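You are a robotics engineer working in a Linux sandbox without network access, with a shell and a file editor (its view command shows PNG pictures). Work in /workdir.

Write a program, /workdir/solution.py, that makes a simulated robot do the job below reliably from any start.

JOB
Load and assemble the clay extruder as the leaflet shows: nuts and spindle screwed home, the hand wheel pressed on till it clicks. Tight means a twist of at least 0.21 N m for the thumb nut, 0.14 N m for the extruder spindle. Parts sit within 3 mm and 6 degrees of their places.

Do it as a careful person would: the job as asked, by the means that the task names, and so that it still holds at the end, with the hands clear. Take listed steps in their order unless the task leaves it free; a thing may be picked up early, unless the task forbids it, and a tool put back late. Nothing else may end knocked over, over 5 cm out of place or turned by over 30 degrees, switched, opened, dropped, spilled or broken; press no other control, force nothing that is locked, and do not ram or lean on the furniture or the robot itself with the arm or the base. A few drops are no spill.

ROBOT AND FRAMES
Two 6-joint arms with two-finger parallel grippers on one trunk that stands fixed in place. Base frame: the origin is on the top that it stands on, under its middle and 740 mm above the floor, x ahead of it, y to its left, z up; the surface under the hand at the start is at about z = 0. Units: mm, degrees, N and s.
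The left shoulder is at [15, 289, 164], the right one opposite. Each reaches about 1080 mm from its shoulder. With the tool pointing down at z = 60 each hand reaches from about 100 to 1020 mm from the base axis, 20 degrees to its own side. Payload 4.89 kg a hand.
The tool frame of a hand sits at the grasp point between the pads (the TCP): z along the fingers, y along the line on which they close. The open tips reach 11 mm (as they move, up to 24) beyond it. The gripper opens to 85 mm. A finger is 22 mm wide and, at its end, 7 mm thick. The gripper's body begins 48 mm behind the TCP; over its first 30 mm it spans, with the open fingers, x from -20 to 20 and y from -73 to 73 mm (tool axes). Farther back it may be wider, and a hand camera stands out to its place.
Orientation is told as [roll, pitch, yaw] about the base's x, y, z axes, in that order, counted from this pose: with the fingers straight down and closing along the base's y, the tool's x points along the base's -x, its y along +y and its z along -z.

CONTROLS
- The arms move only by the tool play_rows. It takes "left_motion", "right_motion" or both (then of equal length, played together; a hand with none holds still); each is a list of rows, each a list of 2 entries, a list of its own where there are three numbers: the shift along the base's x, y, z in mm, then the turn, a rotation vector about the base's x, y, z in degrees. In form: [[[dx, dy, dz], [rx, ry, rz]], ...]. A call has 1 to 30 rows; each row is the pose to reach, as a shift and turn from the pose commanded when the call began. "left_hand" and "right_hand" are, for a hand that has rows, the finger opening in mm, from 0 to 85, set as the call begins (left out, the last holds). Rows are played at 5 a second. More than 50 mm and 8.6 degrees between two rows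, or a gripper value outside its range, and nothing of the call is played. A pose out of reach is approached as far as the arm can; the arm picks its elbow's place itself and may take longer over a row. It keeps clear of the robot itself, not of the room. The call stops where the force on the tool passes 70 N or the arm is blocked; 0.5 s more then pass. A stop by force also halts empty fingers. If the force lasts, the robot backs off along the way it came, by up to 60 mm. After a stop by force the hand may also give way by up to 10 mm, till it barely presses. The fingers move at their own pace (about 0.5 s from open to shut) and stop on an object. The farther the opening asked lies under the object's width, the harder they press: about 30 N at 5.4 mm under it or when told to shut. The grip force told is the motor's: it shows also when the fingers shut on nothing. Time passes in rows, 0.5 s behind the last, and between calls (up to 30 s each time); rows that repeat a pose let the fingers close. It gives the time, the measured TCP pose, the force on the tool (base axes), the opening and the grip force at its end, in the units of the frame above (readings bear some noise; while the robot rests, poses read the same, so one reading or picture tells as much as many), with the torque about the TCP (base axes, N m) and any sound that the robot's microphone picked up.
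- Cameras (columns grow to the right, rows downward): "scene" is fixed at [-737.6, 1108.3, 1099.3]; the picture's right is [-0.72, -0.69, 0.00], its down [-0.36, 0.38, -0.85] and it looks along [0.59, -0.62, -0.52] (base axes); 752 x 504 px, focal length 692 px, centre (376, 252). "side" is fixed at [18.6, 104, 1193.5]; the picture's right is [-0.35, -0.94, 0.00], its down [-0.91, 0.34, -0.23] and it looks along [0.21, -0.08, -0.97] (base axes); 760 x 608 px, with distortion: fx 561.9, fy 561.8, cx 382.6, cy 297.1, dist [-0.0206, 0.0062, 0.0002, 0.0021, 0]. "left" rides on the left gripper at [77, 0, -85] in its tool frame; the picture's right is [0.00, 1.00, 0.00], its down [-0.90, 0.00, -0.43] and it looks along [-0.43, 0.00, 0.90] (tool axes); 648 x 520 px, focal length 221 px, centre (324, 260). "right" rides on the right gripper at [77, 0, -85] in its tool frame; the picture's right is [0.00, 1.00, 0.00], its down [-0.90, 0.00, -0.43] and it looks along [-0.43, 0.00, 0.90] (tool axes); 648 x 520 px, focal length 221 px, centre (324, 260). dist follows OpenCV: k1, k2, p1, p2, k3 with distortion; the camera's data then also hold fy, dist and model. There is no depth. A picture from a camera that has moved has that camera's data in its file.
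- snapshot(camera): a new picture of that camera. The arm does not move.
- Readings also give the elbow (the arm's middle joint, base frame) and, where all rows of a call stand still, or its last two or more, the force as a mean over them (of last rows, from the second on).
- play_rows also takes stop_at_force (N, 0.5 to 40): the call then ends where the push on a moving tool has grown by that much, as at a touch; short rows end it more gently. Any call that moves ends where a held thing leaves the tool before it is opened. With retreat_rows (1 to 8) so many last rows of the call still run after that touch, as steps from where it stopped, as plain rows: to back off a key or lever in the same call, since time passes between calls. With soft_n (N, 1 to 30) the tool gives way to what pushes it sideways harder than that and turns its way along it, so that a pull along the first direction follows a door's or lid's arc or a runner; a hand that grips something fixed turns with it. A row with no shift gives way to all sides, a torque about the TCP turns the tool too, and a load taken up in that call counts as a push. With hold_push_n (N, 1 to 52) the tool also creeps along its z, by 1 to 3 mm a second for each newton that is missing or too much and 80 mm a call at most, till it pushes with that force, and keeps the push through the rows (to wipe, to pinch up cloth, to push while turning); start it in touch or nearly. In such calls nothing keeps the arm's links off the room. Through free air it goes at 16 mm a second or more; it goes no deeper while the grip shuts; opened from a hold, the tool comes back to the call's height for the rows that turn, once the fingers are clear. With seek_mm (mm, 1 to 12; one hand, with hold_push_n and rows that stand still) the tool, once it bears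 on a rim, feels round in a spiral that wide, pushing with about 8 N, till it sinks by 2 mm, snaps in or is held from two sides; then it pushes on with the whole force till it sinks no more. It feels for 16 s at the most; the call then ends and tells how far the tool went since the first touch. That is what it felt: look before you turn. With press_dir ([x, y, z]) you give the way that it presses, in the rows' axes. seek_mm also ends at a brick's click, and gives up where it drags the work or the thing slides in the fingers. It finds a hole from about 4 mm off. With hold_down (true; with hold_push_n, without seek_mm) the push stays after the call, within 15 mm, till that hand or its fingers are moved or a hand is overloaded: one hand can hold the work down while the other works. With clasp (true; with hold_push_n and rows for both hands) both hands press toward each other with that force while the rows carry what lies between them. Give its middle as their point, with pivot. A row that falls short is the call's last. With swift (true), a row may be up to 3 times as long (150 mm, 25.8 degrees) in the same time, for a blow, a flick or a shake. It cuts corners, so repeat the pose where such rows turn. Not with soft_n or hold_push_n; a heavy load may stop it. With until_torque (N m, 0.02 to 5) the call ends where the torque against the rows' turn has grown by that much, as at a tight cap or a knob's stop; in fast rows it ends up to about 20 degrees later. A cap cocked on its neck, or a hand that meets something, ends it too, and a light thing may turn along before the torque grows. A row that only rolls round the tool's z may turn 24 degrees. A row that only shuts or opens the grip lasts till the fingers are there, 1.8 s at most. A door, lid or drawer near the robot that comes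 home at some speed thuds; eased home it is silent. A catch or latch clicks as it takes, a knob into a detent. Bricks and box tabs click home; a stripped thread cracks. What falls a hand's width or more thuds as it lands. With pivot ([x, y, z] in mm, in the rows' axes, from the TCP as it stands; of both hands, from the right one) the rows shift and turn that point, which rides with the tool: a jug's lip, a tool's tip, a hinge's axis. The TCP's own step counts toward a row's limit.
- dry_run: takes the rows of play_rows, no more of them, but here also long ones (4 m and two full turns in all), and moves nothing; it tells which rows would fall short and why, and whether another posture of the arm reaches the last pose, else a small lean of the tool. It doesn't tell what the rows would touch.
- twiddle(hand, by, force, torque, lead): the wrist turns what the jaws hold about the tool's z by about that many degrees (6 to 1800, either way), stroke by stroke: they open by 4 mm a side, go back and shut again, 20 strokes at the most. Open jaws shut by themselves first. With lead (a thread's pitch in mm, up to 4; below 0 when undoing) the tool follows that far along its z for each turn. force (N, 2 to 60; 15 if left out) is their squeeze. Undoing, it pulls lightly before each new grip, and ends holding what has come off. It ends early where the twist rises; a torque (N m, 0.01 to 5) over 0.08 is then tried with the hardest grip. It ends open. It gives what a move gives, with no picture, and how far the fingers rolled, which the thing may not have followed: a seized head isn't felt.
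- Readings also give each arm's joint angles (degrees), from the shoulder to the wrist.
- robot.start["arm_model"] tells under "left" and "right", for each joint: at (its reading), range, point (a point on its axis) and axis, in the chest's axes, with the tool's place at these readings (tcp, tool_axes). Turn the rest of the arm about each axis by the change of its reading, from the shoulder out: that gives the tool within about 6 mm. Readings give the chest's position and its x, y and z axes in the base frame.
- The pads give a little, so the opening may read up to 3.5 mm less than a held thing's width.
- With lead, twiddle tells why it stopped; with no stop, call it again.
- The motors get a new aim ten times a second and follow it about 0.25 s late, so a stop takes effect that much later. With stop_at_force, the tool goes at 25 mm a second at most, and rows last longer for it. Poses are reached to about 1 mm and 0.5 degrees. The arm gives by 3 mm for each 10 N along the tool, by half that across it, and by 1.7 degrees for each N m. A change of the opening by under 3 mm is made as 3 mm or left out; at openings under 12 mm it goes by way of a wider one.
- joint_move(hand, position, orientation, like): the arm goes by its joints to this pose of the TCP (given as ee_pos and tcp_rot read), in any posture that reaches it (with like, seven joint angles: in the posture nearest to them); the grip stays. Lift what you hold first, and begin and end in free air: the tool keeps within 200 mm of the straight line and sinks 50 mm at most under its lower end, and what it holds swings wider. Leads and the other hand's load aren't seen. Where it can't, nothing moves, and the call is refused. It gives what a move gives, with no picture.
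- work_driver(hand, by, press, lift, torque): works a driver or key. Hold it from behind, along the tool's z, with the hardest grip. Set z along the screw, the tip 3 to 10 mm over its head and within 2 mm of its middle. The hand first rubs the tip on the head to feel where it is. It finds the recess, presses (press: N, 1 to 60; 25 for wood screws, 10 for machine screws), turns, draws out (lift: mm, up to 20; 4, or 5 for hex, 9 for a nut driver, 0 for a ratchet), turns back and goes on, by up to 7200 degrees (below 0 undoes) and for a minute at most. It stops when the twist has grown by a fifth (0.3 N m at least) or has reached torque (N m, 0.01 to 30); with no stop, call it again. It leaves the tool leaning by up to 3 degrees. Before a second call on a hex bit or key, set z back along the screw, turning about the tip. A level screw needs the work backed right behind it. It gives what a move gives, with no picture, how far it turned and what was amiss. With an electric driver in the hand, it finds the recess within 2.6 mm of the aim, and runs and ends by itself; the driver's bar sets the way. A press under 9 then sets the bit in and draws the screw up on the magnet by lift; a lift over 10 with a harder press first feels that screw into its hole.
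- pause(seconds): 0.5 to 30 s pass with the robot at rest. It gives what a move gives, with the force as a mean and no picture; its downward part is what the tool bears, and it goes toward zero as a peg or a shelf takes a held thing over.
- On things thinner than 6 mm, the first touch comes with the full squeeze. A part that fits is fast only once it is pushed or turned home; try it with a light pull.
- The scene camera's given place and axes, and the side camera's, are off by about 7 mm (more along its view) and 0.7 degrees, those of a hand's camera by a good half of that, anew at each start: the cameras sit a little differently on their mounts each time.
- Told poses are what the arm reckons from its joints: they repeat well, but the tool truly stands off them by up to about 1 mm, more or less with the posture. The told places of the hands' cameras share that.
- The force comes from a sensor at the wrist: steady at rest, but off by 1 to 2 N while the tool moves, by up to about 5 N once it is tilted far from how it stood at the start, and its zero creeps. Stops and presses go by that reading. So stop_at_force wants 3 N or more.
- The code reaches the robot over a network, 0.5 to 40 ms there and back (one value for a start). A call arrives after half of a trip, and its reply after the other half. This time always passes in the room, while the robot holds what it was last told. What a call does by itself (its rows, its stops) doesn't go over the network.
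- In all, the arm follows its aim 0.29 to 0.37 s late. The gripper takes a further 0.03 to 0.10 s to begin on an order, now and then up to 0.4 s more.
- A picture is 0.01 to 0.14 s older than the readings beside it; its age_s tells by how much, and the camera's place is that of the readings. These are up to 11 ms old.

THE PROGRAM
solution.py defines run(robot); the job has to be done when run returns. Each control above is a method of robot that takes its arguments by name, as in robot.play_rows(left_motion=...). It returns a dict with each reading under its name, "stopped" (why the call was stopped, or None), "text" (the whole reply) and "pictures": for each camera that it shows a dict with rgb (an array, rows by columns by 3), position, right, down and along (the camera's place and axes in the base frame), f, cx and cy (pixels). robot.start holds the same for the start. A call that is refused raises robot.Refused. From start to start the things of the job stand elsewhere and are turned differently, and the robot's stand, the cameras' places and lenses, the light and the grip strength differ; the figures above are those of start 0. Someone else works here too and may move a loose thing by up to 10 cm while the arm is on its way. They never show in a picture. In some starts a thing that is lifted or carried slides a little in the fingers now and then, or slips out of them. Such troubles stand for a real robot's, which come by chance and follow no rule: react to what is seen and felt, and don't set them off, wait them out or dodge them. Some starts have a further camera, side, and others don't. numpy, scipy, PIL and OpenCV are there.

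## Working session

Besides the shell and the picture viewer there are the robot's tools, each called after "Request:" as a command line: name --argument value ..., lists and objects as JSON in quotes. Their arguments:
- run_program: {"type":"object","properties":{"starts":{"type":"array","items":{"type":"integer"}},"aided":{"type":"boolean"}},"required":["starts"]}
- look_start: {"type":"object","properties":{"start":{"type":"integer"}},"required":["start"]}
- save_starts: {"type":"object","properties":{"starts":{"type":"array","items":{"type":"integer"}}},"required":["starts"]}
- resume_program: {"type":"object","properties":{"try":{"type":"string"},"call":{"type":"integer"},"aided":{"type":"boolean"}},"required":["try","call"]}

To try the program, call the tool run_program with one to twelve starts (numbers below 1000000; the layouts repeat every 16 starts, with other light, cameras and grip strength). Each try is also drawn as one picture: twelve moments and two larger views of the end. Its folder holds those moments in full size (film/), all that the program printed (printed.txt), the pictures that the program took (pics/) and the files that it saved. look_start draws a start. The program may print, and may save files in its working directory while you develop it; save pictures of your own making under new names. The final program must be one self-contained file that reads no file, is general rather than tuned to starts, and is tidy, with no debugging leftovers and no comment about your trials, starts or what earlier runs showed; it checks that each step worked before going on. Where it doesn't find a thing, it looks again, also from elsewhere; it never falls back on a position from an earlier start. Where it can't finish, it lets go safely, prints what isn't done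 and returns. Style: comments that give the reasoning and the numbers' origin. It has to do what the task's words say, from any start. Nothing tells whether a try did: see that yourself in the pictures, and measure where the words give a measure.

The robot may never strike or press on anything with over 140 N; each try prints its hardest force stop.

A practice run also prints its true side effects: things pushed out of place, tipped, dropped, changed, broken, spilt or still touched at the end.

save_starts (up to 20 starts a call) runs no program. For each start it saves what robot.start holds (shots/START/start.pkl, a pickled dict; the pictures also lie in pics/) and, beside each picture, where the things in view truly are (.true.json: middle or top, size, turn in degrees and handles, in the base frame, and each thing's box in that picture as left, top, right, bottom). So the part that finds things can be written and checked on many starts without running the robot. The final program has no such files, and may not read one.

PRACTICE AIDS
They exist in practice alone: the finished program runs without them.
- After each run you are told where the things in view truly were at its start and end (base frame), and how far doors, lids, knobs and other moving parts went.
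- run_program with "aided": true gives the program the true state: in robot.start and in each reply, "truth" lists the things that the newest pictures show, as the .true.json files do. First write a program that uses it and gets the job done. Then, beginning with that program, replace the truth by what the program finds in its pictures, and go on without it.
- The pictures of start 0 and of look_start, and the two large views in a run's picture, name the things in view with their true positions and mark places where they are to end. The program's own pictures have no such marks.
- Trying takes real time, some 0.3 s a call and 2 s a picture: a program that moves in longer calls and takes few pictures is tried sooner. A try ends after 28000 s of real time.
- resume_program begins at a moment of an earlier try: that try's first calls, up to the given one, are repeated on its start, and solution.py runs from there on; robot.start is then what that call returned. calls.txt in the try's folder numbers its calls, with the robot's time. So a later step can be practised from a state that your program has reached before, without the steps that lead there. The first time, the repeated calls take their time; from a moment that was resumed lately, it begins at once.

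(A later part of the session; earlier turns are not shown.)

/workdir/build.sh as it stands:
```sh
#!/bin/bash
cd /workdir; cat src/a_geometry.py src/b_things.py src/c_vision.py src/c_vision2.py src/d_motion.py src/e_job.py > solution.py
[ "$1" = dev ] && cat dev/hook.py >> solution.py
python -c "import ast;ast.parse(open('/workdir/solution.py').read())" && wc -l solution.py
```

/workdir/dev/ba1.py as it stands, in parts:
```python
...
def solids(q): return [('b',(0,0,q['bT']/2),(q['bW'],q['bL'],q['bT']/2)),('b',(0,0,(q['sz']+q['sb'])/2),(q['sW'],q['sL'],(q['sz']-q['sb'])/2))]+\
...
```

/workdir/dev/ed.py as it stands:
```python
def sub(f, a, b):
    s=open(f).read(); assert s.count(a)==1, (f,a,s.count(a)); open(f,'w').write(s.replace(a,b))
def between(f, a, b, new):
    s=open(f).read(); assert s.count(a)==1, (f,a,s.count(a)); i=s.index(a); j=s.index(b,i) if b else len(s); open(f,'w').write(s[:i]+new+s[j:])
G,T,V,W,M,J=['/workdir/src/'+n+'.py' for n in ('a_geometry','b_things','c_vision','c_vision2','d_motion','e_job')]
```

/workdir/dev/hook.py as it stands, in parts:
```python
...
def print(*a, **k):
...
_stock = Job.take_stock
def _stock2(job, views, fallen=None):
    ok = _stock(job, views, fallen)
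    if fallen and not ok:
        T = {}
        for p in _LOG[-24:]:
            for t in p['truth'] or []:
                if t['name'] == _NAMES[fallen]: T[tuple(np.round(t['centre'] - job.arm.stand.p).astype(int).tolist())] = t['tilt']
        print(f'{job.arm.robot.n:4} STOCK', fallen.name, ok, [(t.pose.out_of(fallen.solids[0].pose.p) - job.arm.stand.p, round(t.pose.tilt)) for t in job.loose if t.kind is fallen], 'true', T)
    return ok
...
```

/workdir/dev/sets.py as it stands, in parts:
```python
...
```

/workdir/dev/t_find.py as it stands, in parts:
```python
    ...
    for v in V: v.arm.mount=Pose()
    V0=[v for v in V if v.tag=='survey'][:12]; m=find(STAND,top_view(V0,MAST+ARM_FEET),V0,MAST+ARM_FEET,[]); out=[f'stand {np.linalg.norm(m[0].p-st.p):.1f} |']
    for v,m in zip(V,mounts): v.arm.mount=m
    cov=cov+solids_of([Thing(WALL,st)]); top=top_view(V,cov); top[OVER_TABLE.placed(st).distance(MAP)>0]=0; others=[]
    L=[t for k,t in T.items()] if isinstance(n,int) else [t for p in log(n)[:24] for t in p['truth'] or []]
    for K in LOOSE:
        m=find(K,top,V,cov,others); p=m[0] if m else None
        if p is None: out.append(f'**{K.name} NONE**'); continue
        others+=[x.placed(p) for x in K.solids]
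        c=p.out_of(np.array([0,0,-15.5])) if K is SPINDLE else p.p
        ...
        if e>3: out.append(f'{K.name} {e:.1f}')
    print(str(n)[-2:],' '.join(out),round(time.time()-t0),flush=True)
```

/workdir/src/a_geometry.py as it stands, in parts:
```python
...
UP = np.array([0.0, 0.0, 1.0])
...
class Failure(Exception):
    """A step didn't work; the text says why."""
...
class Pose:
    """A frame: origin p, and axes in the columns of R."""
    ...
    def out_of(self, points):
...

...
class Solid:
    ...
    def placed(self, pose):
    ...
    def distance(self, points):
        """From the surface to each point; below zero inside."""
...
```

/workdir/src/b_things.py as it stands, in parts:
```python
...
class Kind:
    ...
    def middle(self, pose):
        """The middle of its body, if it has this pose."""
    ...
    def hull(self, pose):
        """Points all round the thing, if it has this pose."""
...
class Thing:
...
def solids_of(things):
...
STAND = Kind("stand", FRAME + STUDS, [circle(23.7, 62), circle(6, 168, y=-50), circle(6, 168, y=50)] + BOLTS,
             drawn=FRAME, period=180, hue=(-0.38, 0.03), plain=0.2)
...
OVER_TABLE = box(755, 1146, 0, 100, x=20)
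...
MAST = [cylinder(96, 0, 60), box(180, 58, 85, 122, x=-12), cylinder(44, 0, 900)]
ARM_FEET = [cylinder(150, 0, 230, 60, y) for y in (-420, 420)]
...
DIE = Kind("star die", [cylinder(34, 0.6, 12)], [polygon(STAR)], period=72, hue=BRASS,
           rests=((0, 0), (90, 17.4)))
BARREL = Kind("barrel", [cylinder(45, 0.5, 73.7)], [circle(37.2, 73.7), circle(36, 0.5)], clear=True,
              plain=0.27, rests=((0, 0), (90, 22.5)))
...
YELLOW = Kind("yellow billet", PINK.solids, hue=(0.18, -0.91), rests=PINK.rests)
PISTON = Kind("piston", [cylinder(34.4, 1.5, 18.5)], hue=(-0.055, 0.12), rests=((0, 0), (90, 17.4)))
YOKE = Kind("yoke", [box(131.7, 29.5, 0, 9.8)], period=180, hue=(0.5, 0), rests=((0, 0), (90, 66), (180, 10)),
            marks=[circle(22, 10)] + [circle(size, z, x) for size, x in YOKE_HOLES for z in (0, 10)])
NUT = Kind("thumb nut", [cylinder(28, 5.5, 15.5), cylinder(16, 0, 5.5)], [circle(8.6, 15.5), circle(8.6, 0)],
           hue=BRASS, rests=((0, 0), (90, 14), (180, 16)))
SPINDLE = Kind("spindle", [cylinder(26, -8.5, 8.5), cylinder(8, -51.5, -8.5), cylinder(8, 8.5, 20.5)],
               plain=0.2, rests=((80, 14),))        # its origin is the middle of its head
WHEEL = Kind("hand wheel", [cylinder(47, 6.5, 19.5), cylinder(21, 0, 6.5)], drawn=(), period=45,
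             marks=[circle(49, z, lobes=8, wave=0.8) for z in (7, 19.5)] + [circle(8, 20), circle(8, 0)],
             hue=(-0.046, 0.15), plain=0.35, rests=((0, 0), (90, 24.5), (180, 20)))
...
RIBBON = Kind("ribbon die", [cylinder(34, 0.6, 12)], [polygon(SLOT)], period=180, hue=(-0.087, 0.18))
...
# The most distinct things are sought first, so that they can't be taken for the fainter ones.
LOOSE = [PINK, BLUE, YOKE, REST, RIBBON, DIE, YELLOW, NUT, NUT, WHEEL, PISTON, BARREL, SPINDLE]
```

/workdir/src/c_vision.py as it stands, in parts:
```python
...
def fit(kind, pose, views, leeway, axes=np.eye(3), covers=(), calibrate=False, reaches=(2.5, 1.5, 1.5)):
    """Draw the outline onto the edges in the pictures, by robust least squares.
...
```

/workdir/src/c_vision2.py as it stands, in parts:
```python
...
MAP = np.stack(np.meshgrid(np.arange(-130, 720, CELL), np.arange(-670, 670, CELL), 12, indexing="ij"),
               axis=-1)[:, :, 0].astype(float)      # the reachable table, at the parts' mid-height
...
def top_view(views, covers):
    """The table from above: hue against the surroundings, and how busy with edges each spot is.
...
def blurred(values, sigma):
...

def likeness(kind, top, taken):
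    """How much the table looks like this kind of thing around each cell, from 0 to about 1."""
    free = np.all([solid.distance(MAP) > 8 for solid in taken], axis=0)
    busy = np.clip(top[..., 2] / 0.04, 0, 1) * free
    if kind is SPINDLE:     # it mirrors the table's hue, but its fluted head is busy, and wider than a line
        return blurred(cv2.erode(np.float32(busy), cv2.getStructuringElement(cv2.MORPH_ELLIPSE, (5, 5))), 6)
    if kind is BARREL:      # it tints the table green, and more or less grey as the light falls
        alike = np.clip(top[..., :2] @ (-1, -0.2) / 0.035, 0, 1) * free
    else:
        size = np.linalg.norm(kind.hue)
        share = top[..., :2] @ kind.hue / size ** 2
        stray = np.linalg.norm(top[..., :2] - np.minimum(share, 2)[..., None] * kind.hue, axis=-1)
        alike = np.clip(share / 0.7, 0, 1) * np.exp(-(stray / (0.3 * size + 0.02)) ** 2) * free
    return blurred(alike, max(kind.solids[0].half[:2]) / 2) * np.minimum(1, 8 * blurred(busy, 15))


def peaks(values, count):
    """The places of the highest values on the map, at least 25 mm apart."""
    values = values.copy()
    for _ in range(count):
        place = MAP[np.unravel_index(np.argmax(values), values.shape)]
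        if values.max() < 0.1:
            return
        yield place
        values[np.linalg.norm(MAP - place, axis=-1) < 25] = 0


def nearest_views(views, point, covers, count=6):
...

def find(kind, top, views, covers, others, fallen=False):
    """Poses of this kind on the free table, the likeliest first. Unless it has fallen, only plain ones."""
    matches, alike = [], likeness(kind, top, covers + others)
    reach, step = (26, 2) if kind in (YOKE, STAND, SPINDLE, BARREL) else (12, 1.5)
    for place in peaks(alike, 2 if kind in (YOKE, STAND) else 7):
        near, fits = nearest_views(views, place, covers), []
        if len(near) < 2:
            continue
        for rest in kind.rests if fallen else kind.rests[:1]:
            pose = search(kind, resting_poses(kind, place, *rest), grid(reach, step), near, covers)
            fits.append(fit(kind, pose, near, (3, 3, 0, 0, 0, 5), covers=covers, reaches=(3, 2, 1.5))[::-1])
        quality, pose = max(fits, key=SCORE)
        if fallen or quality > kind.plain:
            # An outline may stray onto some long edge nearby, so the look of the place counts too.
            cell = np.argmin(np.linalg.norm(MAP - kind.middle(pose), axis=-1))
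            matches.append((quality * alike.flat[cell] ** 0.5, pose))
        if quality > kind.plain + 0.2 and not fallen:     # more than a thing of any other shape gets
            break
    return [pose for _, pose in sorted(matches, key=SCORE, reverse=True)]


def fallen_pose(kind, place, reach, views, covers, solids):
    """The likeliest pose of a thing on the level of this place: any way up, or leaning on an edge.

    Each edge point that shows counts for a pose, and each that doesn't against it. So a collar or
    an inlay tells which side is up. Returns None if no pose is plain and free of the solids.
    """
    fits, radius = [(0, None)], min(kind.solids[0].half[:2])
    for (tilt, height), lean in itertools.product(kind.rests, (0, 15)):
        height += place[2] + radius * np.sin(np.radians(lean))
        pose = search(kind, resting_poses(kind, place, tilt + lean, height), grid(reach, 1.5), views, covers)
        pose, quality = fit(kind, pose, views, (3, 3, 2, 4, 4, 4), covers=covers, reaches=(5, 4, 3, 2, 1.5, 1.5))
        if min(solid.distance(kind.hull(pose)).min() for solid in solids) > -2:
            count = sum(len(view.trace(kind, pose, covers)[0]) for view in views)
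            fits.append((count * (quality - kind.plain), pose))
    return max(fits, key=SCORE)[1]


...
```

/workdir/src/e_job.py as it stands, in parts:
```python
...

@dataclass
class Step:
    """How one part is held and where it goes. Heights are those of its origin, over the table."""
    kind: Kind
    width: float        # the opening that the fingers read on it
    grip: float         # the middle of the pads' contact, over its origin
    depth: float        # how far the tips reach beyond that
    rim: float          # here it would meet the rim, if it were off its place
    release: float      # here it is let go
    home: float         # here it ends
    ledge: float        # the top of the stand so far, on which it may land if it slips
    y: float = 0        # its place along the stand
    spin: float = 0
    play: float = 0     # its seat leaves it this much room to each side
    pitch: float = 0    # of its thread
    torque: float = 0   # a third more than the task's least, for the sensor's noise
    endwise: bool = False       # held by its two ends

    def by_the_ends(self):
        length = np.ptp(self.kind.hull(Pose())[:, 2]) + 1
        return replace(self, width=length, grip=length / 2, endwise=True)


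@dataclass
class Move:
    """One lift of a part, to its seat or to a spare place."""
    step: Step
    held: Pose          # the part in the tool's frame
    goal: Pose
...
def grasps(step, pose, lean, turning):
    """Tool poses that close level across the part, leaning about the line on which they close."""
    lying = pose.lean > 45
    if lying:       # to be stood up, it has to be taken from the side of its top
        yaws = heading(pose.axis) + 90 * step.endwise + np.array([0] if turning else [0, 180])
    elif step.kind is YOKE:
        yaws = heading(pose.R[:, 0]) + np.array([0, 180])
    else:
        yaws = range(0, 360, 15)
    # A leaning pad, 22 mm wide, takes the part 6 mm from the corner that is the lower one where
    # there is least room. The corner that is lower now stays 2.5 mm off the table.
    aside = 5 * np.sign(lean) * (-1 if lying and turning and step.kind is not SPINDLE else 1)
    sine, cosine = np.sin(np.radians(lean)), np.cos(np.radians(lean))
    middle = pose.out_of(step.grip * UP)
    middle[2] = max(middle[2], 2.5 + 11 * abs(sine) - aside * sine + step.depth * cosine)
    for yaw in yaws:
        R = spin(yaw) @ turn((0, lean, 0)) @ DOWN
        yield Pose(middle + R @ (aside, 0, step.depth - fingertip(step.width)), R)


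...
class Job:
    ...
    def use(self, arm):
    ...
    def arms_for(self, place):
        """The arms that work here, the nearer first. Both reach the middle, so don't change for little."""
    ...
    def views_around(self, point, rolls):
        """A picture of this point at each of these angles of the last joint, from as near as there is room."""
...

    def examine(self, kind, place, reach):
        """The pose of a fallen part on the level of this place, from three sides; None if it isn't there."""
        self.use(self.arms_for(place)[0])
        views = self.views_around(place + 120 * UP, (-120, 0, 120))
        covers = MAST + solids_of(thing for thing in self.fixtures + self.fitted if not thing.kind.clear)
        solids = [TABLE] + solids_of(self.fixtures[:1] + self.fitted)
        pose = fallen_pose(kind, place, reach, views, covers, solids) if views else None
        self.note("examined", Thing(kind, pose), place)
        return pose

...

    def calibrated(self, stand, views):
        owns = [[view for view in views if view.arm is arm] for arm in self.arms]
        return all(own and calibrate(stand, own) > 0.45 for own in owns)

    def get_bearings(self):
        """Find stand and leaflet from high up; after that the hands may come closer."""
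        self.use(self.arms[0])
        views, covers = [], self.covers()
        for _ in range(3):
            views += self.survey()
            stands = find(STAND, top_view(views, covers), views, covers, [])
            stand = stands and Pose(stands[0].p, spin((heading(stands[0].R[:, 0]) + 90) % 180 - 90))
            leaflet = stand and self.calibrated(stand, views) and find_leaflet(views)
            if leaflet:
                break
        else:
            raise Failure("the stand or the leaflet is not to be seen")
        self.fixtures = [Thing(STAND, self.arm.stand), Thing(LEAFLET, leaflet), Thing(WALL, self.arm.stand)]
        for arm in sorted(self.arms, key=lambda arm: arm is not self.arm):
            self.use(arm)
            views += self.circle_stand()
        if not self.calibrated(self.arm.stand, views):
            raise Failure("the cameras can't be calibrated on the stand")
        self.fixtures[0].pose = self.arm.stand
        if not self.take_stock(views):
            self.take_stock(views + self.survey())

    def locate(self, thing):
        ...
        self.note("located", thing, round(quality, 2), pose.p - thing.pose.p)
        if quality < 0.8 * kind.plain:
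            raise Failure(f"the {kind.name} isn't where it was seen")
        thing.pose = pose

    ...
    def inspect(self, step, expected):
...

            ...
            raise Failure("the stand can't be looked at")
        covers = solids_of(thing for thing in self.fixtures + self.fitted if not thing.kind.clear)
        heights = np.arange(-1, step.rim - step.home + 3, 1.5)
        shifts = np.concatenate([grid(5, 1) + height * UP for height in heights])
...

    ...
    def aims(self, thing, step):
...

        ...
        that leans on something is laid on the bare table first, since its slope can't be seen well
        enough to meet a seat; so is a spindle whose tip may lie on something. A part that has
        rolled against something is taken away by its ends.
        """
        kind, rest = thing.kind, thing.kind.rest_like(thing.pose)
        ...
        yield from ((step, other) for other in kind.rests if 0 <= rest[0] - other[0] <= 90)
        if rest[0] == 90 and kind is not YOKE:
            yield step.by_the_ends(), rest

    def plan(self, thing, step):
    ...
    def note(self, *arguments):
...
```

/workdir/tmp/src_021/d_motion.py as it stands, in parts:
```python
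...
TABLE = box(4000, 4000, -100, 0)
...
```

```bash
cd /workdir; python - <<'EOF'
exec(open('dev/ed.py').read())
sub(T,"RIBBON, DIE, YELLOW, NUT","RIBBON, YELLOW, DIE, NUT")
between(W,'def likeness(','def peaks(','''def likeness(kind, top, taken, by_hue=True):
    """How much the table looks like this kind of thing around each cell, from 0 to about 1."""
    free = np.all([solid.distance(MAP) > 8 for solid in taken], axis=0)
    busy, radius = np.clip(top[..., 2] / 0.04, 0, 1) * free, max(kind.solids[0].half[:2])
    if kind is SPINDLE:     # it mirrors the table's hue, but its fluted head is busy, and wider than a line
        return blurred(cv2.erode(np.float32(busy), cv2.getStructuringElement(cv2.MORPH_ELLIPSE, (5, 5))), 6)
    if not by_hue:          # blurred so much that a rim has its peak in the middle
        return blurred(busy, 0.75 * radius)
    if kind is BARREL:      # it tints the table green, and more or less grey as the light falls
        alike = np.clip(top[..., :2] @ (-1, -0.2) / 0.035, 0, 1)
    else:
        size = np.linalg.norm(kind.hue)
        share = top[..., :2] @ kind.hue / size ** 2
        stray = np.linalg.norm(top[..., :2] - np.minimum(share, 2)[..., None] * kind.hue, axis=-1)
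        alike = np.clip(share / 0.7, 0, 1) * np.exp(-(stray / (0.3 * size + 0.02)) ** 2)
    return blurred(alike * free, radius / 2) * np.minimum(1, 8 * blurred(busy, 15))


''')
sub(W,'''def find(kind, top, views, covers, others, fallen=False):
    """Poses of this kind on the free table, the likeliest first. Unless it has fallen, only plain ones."""
    matches, alike = [], likeness(kind, top, covers + others)
''','''def find(kind, alike, views, covers, fallen=False):
    """Poses at the peaks of a likeness map, the likeliest first; only plain ones, unless it has fallen."""
    matches = []
''')
sub(W,"quality * alike.flat[cell] ** 0.5, pose","quality * min(1, alike.flat[cell] / 0.3), pose")
sub(W,"def fallen_pose(",'''def still_there(thing, views, covers):
    near = nearest_views(views, thing.kind.middle(thing.pose), covers)
    return len(near) > 1 and fit(thing.kind, thing.pose, near, (2, 2, 0, 0, 0, 0), covers=covers)[1] > thing.kind.plain


def fallen_pose(''')
sub(W,"""    an inlay tells which side is up. Returns None if no pose is plain and free of the solids.
    \"\"\"
    fits, radius = [(0, None)], min(kind.solids[0].half[:2])
""","""    an inlay tells which side is up. Returns None if no plain pose rests on the solids.
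    \"\"\"
    fits, radius = [(0, None)], min(kind.solids[0].half[:2])
    most_gap = 12 if place[2] else 2.5      # the stand's model lacks some of what a thing may rest on
""")
sub(W,"        if min(solid.distance(kind.hull(pose)).min() for solid in solids) > -2:","        if -2 < min(solid.distance(kind.hull(pose)).min() for solid in solids) < most_gap:")
between(J,"    def examine(self","    def calibrated(",'''    def opaque(self):
        return solids_of(thing for thing in self.fixtures + self.fitted if not thing.kind.clear)

    def examine(self, kind, place, reach):
        """The pose of a fallen part on the level of this place, from three sides; None if it isn't there."""
        self.use(self.arms_for(place)[0])
        views = self.views_around(place + 120 * UP, (-120, 0, 120))
        under = [thing for thing in self.fixtures[:1] + self.fitted + self.loose if not thing.kind.clear]
        pose = fallen_pose(kind, place, reach, views, MAST + self.opaque(), [TABLE] + solids_of(under)) if views else None
        self.note("examined", Thing(kind, pose), place)
        return pose

    def missing(self):
        kinds = list(LOOSE)
        for thing in self.fitted + self.loose:
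            kinds.remove(thing.kind)
        return kinds

    def take_stock(self, views, fallen=None):
        """Find what is no longer known to be in its place; things of the fallen kind may lie any way up."""
        covers = self.covers()
        top = top_view(views, covers)
        top[OVER_TABLE.placed(self.arm.stand).distance(MAP) > 0] = 0
        self.loose = [thing for thing in self.loose if still_there(thing, views, covers)]
        for by_hue in (True, False):        # a glint can wash out a thing's hue
            for kind in self.missing():
                alike = likeness(kind, top, covers + solids_of(self.loose), by_hue)
                poses = find(kind, alike, views, covers, kind is fallen)
                if kind is fallen:
                    places = [kind.middle(pose) * (1, 1, 0) for pose in poses[:2]]
                    poses = filter(None, (self.examine(kind, place, 24) for place in places))
                self.loose += [Thing(kind, pose) for pose in itertools.islice(poses, 1)]

''')
sub(J,"find(STAND, top_view(views, covers), views, covers, [])","find(STAND, likeness(STAND, top_view(views, covers), covers), views, covers)")
sub(J,"""        if not self.take_stock(views):
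""","""        self.take_stock(views)
        if self.missing():
""")
sub(J,"        covers = solids_of(thing for thing in self.fixtures + self.fitted if not thing.kind.clear)\n        heights","        covers = self.opaque()\n        heights")
sub(J,"if quality < 0.8 * kind.plain:\n            raise Failure(f\"the {kind.name} isn't where","if quality < min(0.25, 0.8 * kind.plain):\n            raise Failure(f\"the {kind.name} isn't where")
between(J,"    endwise: bool","@dataclass\nclass Move",'''    endwise: bool = False       # held by its two ends
    along: float = 0            # held this far off its middle

    def other_holds(self, lying):
        """Holds that only serve to take the part away from something that is in a finger's way."""
        if self.kind is YOKE:
            return [replace(self, along=along) for along in (-35, 35)]
        length = np.ptp(self.kind.hull(Pose())[:, 2]) + 1
        return [replace(self, width=length, grip=length / 2, endwise=True)] if lying else []


''')
sub(J,"middle = pose.out_of(step.grip * UP)","middle = pose.out_of(np.array([step.along, 0, step.grip]))")
sub(J,"""        if rest[0] == 90 and kind is not YOKE:
            yield step.by_the_ends(), rest
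""","""        yield from ((hold, rest) for hold in step.other_holds(lying=rest[0] == 90))
""")
sub(J,"""so is a spindle whose tip may lie on something. A part that has
        rolled against something is taken away by its ends.
""","""so is a spindle whose tip may lie on something.
""")
H='dev/hook.py'
sub(H,"    ok = _stock(job, views, fallen)\n","    _stock(job, views, fallen); ok = not job.missing()\n    if not ok: print('MISSING', [k.name for k in job.missing()])\n")
s=open('dev/t_find.py').read()
s=s.replace("find(STAND,top_view(V0,MAST+ARM_FEET),V0,MAST+ARM_FEET,[])","find(STAND,likeness(STAND,top_view(V0,MAST+ARM_FEET),MAST+ARM_FEET),V0,MAST+ARM_FEET)").replace("find(K,top,V,cov,others)","find(K,likeness(K,top,cov+others),V,cov)")
s=s.replace("    print(str(n)[-2:]","""    for i,K in enumerate(LOOSE):
        if K in (DIE,NUT,BARREL,WHEEL,PISTON,RIBBON):
            m=find(K,likeness(K,top,cov+solids_of(found[:i]+found[i+1:]),False),V,cov)
            if not m or np.linalg.norm(m[0].p-found[i].pose.p)>4: out.append('nohue:'+K.name)
    print(str(n)[-2:]""").replace("others+=[x.placed(p) for x in K.solids]","others+=[x.placed(p) for x in K.solids]; found.append(Thing(K,p))").replace("; others=[]","; others=[]; found=[]")
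open('dev/t_find.py','w').write(s)
EOF
./build.sh dev; (python dev/t_find.py 0 > tmp/o0.txt 2>&1 &  python dev/t_find.py 1 > tmp/o1.txt 2>&1; wait); cat tmp/o0.txt tmp/o1.txt | tr '\n' ';'
```

```text
1496 solution.py
Still running in the background as job /tmp/bash_jobs.1000/bccdc05a0a94 (pid 6083).
```

```bash
cat /tmp/bash_jobs.1000/bccdc05a0a94/stdout | sed 's/stand [0-9.]* | //g'; cat /tmp/bash_jobs.1000/bccdc05a0a94/stderr; cd /workdir; grep -h "heard thud\|DROP" runs/022_start5[1245]/trace.txt | cut -c1-80 | head -40
```

```text
1496 solution.py
16 nohue:barrel 47;18 nohue:barrel 44;20 nohue:barrel 28;22 nohue:barrel 26;24 spindle 4.7 nohue:barrel 38;26 nohue:barrel 23;28 nohue:barrel 38;30 nohue:barrel 24;32 nohue:barrel 36;34 nohue:barrel 34;36 nohue:barrel 25;38 nohue:piston nohue:barrel 38;40 spindle 4.6 nohue:barrel 44;43 nohue:barrel 44;42 nohue:barrel 48;45 nohue:barrel 29;47 spindle 3.5 nohue:barrel 47;49 nohue:barrel 29;17 nohue:barrel 40;19 nohue:barrel 37;21 nohue:barrel 41;23 nohue:barrel 39;25 nohue:barrel 22;27 nohue:barrel 37;29 nohue:barrel 20;31 nohue:barrel 34;33 nohue:barrel 32;35 nohue:barrel 29;37 spindle 3.2 35;39 nohue:barrel 37;41 nohue:barrel 27;47 nohue:barrel 43;44 nohue:barrel 47;46 nohue:barrel 39;48 nohue:barrel 41;50 nohue:barrel 42;   heard thud call 134
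 136 DROP star die from [64.6 155.4 201.8]
   heard thud call 338
 340 DROP barrel from [-57.3 47. 210.1]
   heard thud call 817
 819 DROP thumb nut from [-0.2 -50.4 193.4]
1094 DROP spindle from [10.9 -192.1 63.4]
   heard thud call 219
 221 DROP star die from [-68.6 157.3 167. ]
   heard thud call 347
 349 DROP barrel from [-30.1 19.2 159.3]
   heard thud call 567
 569 DROP yellow billet from [71.4 26.4 164.3]
   heard thud call 734
 736 DROP yoke from [49.7 -155.2 193.1]
   heard thud call 863
 865 DROP thumb nut from [-67.3 -26.1 192.6]
1033 DROP thumb nut from [125.7 -23.1 126.5]
   heard thud call 1273
1275 DROP hand wheel from [-74.6 -373.9 235.8]
   heard thud call 135
 137 DROP star die from [27.3 20.2 202.6]
   heard thud call 271
 273 DROP barrel from [0.6 0.1 173.5]
   heard thud thud thud call 334
 336 DROP yellow billet from [13. 25.8 195.2]
 471 DROP piston from [-0.2 -0.2 194.9]
   heard thud call 741
 743 DROP thumb nut from [-70.2 6.4 192.9]
   heard thud call 914
 916 DROP thumb nut from [0.1 49.7 194.2]
1080 DROP spindle from [-0.2 -0.9 249.5]
   heard thud call 167
 169 DROP star die from [-20.3 2.1 151.9]
   heard thud call 303
 305 DROP barrel from [30.2 166. 210.7]
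 544 DROP pink billet from [-133. 177.1 56.2]
   heard thud call 850
 852 DROP piston from [81.2 -73.6 165.1]
 979 DROP yoke from [51.1 -20.3 193.4]
```

```bash
cd /workdir && cat build.sh && wc -l src/*.py dev/*.py && cat src/a_geometry.py src/b_things.py
```

```text
#!/bin/bash
cd /workdir; cat src/a_geometry.py src/b_things.py src/c_vision.py src/c_vision2.py src/d_motion.py src/e_job.py > solution.py
[ "$1" = dev ] && cat dev/hook.py >> solution.py
python -c "import ast;ast.parse(open('/workdir/solution.py').read())" && wc -l solution.py
   181 src/a_geometry.py
    93 src/b_things.py
   147 src/c_vision.py
   156 src/c_vision2.py
   234 src/d_motion.py
   610 src/e_job.py
    28 dev/ba0.py
    81 dev/ba1.py
    59 dev/collect.py
     6 dev/data.py
    24 dev/drop.py
     5 dev/ed.py
    76 dev/ex.py
    15 dev/exam.py
    75 dev/hook.py
     7 dev/lg.py
    20 dev/mont.py
    19 dev/rect.py
    18 dev/sets.py
    16 dev/stats.py
    33 dev/t_app.py
    20 dev/t_bar.py
     8 dev/t_bh.py
    14 dev/t_bh2.py
    26 dev/t_bh3.py
    10 dev/t_cal.py
    10 dev/t_dbg.py
    24 dev/t_dims.py
    34 dev/t_dims2.py
    20 dev/t_find.py
    16 dev/t_hover.py
    14 dev/t_hue.py
    17 dev/t_in.py
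    12 dev/t_in2.py
    16 dev/t_in3.py
    20 dev/t_insp.py
    10 dev/t_leaf0.py
    11 dev/t_leaf1.py
    10 dev/t_leaf2.py
    15 dev/t_lik.py
     7 dev/t_look.py
     8 dev/t_mast.py
    33 dev/t_plan.py
    15 dev/t_plan2.py
     4 dev/t_plan3.py
    17 dev/t_rest.py
     9 dev/t_rest2.py
     8 dev/t_see.py
    11 dev/t_see2.py
    22 dev/t_sp.py
    17 dev/t_sp2.py
    14 dev/t_sp3.py
    31 dev/t_spin.py
    14 dev/t_tab.py
    12 dev/t_tab2.py
     9 dev/t_wheel.py
    25 dev/vis.py
  2466 total
"""Load and assemble the clay extruder in the leaflet's order.

The hand cameras survey the table and are calibrated on the bolted-down stand. Each part is then
looked at closely, picked up, measured in the fingers, lowered by feel and checked in its seat.
Units are mm, degrees, N and N m. Sizes were measured in calibrated hand-camera pictures unless a
comment says otherwise.
"""
import itertools
from dataclasses import dataclass, replace
from operator import itemgetter

import cv2
import numpy as np
from scipy.spatial.transform import Rotation

# ---------------------------------------------------------------------------------------------
# Geometry
# ---------------------------------------------------------------------------------------------

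UP = np.array([0.0, 0.0, 1.0])
DOWN = np.diag([-1.0, 1.0, -1.0])       # the tool's axes at roll, pitch and yaw 0
SCORE = itemgetter(0)                   # sorts tuples that begin with a score


class Failure(Exception):
    """A step didn't work; the text says why."""


class NoWay(Failure):
    """The arm found no way to a pose, and didn't move."""


class Lost(Failure):
    """A part wasn't found, however often it was looked for."""


def turn(vector):
    return Rotation.from_rotvec(vector, degrees=True).as_matrix()


def spin(angle):
    return turn(angle * UP)


def unit(vectors):
    return vectors / np.linalg.norm(vectors, axis=-1, keepdims=True)


def turn_between(a, b):
    """The angle between two orientations."""
    return np.degrees(np.arccos(np.clip((np.sum(a * b) - 1) / 2, -1, 1)))


def ring(radius, z, count):
    angles = np.arange(count) * 2 * np.pi / count
    return np.stack([radius * np.cos(angles), radius * np.sin(angles), np.full(count, z)], axis=1)


def segment(start, end):
    """A straight edge. An edge is an array of dashes: pairs of points close behind one another."""
    count = int(np.clip(np.linalg.norm(np.subtract(end, start)) / 3, 2, 30))
    points = np.linspace(start, end, count + 2)[1:-1]
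    return np.stack([points, points + 0.1 * unit(np.subtract(end, start))], axis=1)


def circle(diameter, z, x=0, y=0, lobes=0, wave=0):
    """A round edge, whose radius may rise and fall by wave so many times."""
    count = int(np.clip(diameter * 1.2, 14, 64))
    angles = np.arange(count)[:, None] * 2 * np.pi / count + (0, 0.01)
    radii = diameter / 2 + wave * np.cos(lobes * angles)
    return np.stack([x + radii * np.cos(angles), y + radii * np.sin(angles), 0 * angles + z], axis=-1)


def polygon(corners):
    return np.concatenate([segment(a, b) for a, b in zip(corners, np.roll(corners, 1, axis=0))])


class Pose:
    """A frame: origin p, and axes in the columns of R."""

    def __init__(self, p=(0, 0, 0), R=np.eye(3)):
        self.p, self.R = np.array(p, float), R

    def __matmul__(self, other):
        return Pose(self.out_of(other.p), self.R @ other.R)

    def inverse(self):
        return Pose(-self.p @ self.R, self.R.T)

    def out_of(self, points):
        return points @ self.R.T + self.p

    def into(self, points):
        return (points - self.p) @ self.R

    def shifted(self, shift):
        return Pose(self.p + shift, self.R)

    def raised(self, height):
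        return self.shifted(height * UP)

    def nudged(self, step, axes=np.eye(3)):
        """Shifted by step[:3] and turned about its origin by step[3:], both along these axes."""
        return Pose(self.p + axes @ step[:3], turn(axes @ step[3:]) @ self.R)

    def backed(self, distance):
        return self.shifted(-distance * self.axis)

    @property
    def axis(self):
        return self.R[:, 2]

    @property
    def tilt(self):
        """The angle of the z axis from upright: 180 if it points down."""
        return np.degrees(np.arccos(np.clip(self.R[2, 2], -1, 1)))

    @property
    def lean(self):
        """The angle between the z axis and the plumb line, whichever end is up."""
        return min(self.tilt, 180 - self.tilt)


@dataclass
class Solid:
    """A box, or a cylinder along z, by its middle and half sizes."""
    pose: Pose
    half: tuple
    round: bool

    def placed(self, pose):
        return Solid(pose @ self.pose, self.half, self.round)

    def distance(self, points):
        """From the surface to each point; below zero inside."""
        local = np.abs(self.pose.into(points))
        if self.round:
            local[..., 0] = np.hypot(local[..., 0], local[..., 1])
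            local[..., 1] = -np.inf
        over = local - self.half
        return np.linalg.norm(np.maximum(over, 0), axis=-1) + np.minimum(over.max(axis=-1), 0)

    def hides(self, eye, points):
        """Which points it hides from the eye. It counts 0.3 mm thinner, to leave its own edges."""
        start = self.pose.into(eye)
        ray = self.pose.into(points) - start + 1e-9
        half = np.array(self.half) - 0.3
        middle, spread = -start / ray, np.abs(half / ray)
        if self.round:
            flat = np.sum(ray[..., :2] ** 2, axis=-1)
            nearest = -(ray[..., :2] @ start[:2]) / flat
            chord = nearest ** 2 - (start[:2] @ start[:2] - half[0] ** 2) / flat
            middle[..., :2] = nearest[..., None]
            spread[..., :2] = np.sqrt(np.maximum(chord, 0))[..., None]
        enter, leave = (middle - spread).max(axis=-1), (middle + spread).min(axis=-1)
        return np.maximum(enter, 0) < np.minimum(leave, 1)

    def edges(self, eye):
        """Its edges, with a cylinder's two contour lines as the eye sees them."""
        a, b, c = self.half
        if self.round:
            lines = [circle(2 * a, z) for z in (-c, c)]
            x, y, _ = self.pose.into(eye)
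            for angle in np.arctan2(y, x) + np.array([-1, 1]) * np.arccos(a / max(a, np.hypot(x, y))):
                lines.append(segment(*[(a * np.cos(angle), a * np.sin(angle), z) for z in (-c, c)]))
        else:
            corners = list(itertools.product((-a, a), (-b, b), (-c, c)))
            lines = [segment(p, q) for p, q in itertools.combinations(corners, 2)
                     if np.count_nonzero(np.subtract(p, q)) == 1]
        return self.pose.out_of(np.concatenate(lines))


def box(length, width, bottom, top, x=0, y=0):
    half = (length / 2, width / 2, (top - bottom) / 2)
    return Solid(Pose((x, y, (bottom + top) / 2)), half, False)


def cylinder(diameter, bottom, top, x=0, y=0):
    half = (diameter / 2, diameter / 2, (top - bottom) / 2)
    return Solid(Pose((x, y, (bottom + top) / 2)), half, True)


# ---------------------------------------------------------------------------------------------
# The things on the table. Each has its origin under its middle and z up, as it stands in use.
# ---------------------------------------------------------------------------------------------

@dataclass(eq=False)
class Kind:
    name: str
    solids: list
    marks: tuple = ()       # edges besides those of the solids: holes and inlays
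    drawn: tuple = None     # the solids whose edges show, if not all
    clear: bool = False     # hides none of its edges
    period: float = 0       # it looks the same after this turn about z; 0 if after any turn
    hue: tuple = (0, 0)     # log(red / green) and log(blue / green), less those of the table
    plain: float = 0.4      # it counts as seen if this share of its outline shows
    rests: tuple = ((0, 0),)    # (tilt, height of the origin): as it is laid out, then as it may fall

    def rest_like(self, pose):
        return min(self.rests, key=lambda rest: abs(rest[0] - pose.tilt))

    def middle(self, pose):
        """The middle of its body, if it has this pose."""
        return pose.out_of(self.solids[0].pose.p)

    def hull(self, pose):
        """Points all round the thing, if it has this pose."""
        return pose.out_of(np.concatenate([solid.edges(UP)[::4, 0] for solid in self.solids]))

    def outline(self, eye):
        """The edges that an eye at this place, in the thing's own frame, can see."""
        drawn = self.solids if self.drawn is None else self.drawn
        dashes = np.concatenate([solid.edges(eye) for solid in drawn] + list(self.marks))
        # A mark may lie in a shallow recess, so the last 6 mm of its line of sight don't count.
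        points, first_mark = dashes[:, 0].copy(), len(dashes) - sum(map(len, self.marks))
        points[first_mark:] += 6 * unit(eye - points[first_mark:])
        hidden = [solid.hides(eye, points) for solid in self.solids]
        return dashes if self.clear else dashes[~np.any(hidden, axis=0)]


@dataclass(eq=False)
class Thing:
    kind: Kind
    pose: Pose


def solids_of(things):
    return [solid.placed(thing.pose) for thing in things for solid in thing.kind.solids]


STAR = ring(1, 0, 10) * np.tile([[9.6], [4.8]], (5, 1)) + 12 * UP
SLOT = [(-9.5, -2, 12), (9.5, -2, 12), (9.5, 2, 12), (-9.5, 2, 12)]
YOKE_HOLES = [(8.7, -50), (10, 0), (8.7, 50)]
FRAME = [box(87.5, 157.5, 0, 8), box(59.8, 131.4, 54, 65.8),
         cylinder(15, 8, 140.2, y=-50), cylinder(15, 8, 140.2, y=50)]
STUDS = [cylinder(8, 140, 168, y=y) for y in (-50, 50)]
BOLTS = [circle(8, 8.5, x, y) for x in (-33, 33) for y in (-69, 69)]
STAND = Kind("stand", FRAME + STUDS, [circle(23.7, 62), circle(6, 168, y=-50), circle(6, 168, y=50)] + BOLTS,
             drawn=FRAME, period=180, hue=(-0.38, 0.03), plain=0.2)
CARD = Solid(Pose((-20.5, 0, 132.5), turn((0, 29.5, 0))), (0.5, 211, 152), False)     # faces -x
LEAFLET = Kind("leaflet", [CARD, box(41, 422, 0, 265, x=77), box(115, 422, 0, 130, x=40),
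                           box(175, 422, 0, 25, x=10)], drawn=[CARD], plain=0.33)     # the boxes cover its prop

# In the frame of the stand, which is bolted to the table: the table less a rim of 25 mm, and the wall.
OVER_TABLE = box(755, 1146, 0, 100, x=20)
WALL = Kind("wall", [box(100, 4000, 0, 2000, x=472)])

MAST = [cylinder(96, 0, 60), box(180, 58, 85, 122, x=-12), cylinder(44, 0, 900)]
ARM_FEET = [cylinder(150, 0, 230, 60, y) for y in (-420, 420)]

# Rounded edges make the outlines up to 1 mm smaller than the things.
BRASS = (0.18, -0.76)
DIE = Kind("star die", [cylinder(34, 0.6, 12)], [polygon(STAR)], period=72, hue=BRASS,
           rests=((0, 0), (90, 17.4)))
BARREL = Kind("barrel", [cylinder(45, 0.5, 73.7)], [circle(37.2, 73.7), circle(36, 0.5)], clear=True,
              plain=0.27, rests=((0, 0), (90, 22.5)))
PINK = Kind("pink billet", [cylinder(32, 1.2, 21.6)], hue=(0.61, 0.5), rests=((0, 0), (90, 16.5)))
YELLOW = Kind("yellow billet", PINK.solids, hue=(0.18, -0.91), rests=PINK.rests)
PISTON = Kind("piston", [cylinder(34.4, 1.5, 18.5)], hue=(-0.055, 0.12), rests=((0, 0), (90, 17.4)))
YOKE = Kind("yoke", [box(131.7, 29.5, 0, 9.8)], period=180, hue=(0.5, 0), rests=((0, 0), (90, 66), (180, 10)),
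            marks=[circle(22, 10)] + [circle(size, z, x) for size, x in YOKE_HOLES for z in (0, 10)])
NUT = Kind("thumb nut", [cylinder(28, 5.5, 15.5), cylinder(16, 0, 5.5)], [circle(8.6, 15.5), circle(8.6, 0)],
           hue=BRASS, rests=((0, 0), (90, 14), (180, 16)))
SPINDLE = Kind("spindle", [cylinder(26, -8.5, 8.5), cylinder(8, -51.5, -8.5), cylinder(8, 8.5, 20.5)],
               plain=0.2, rests=((80, 14),))        # its origin is the middle of its head
WHEEL = Kind("hand wheel", [cylinder(47, 6.5, 19.5), cylinder(21, 0, 6.5)], drawn=(), period=45,
             marks=[circle(49, z, lobes=8, wave=0.8) for z in (7, 19.5)] + [circle(8, 20), circle(8, 0)],
             hue=(-0.046, 0.15), plain=0.35, rests=((0, 0), (90, 24.5), (180, 20)))
BLUE = Kind("blue billet", PINK.solids, hue=(-0.31, 0.62))
RIBBON = Kind("ribbon die", [cylinder(34, 0.6, 12)], [polygon(SLOT)], period=180, hue=(-0.087, 0.18))
REST = Kind("spindle rest", [box(50, 50, 0, 24)], [circle(11, 24)], period=90, hue=(0.155, -0.19))

# The most distinct things are sought first, so that they can't be taken for the fainter ones.
LOOSE = [PINK, BLUE, YOKE, REST, RIBBON, YELLOW, DIE, NUT, NUT, WHEEL, PISTON, BARREL, SPINDLE]
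```

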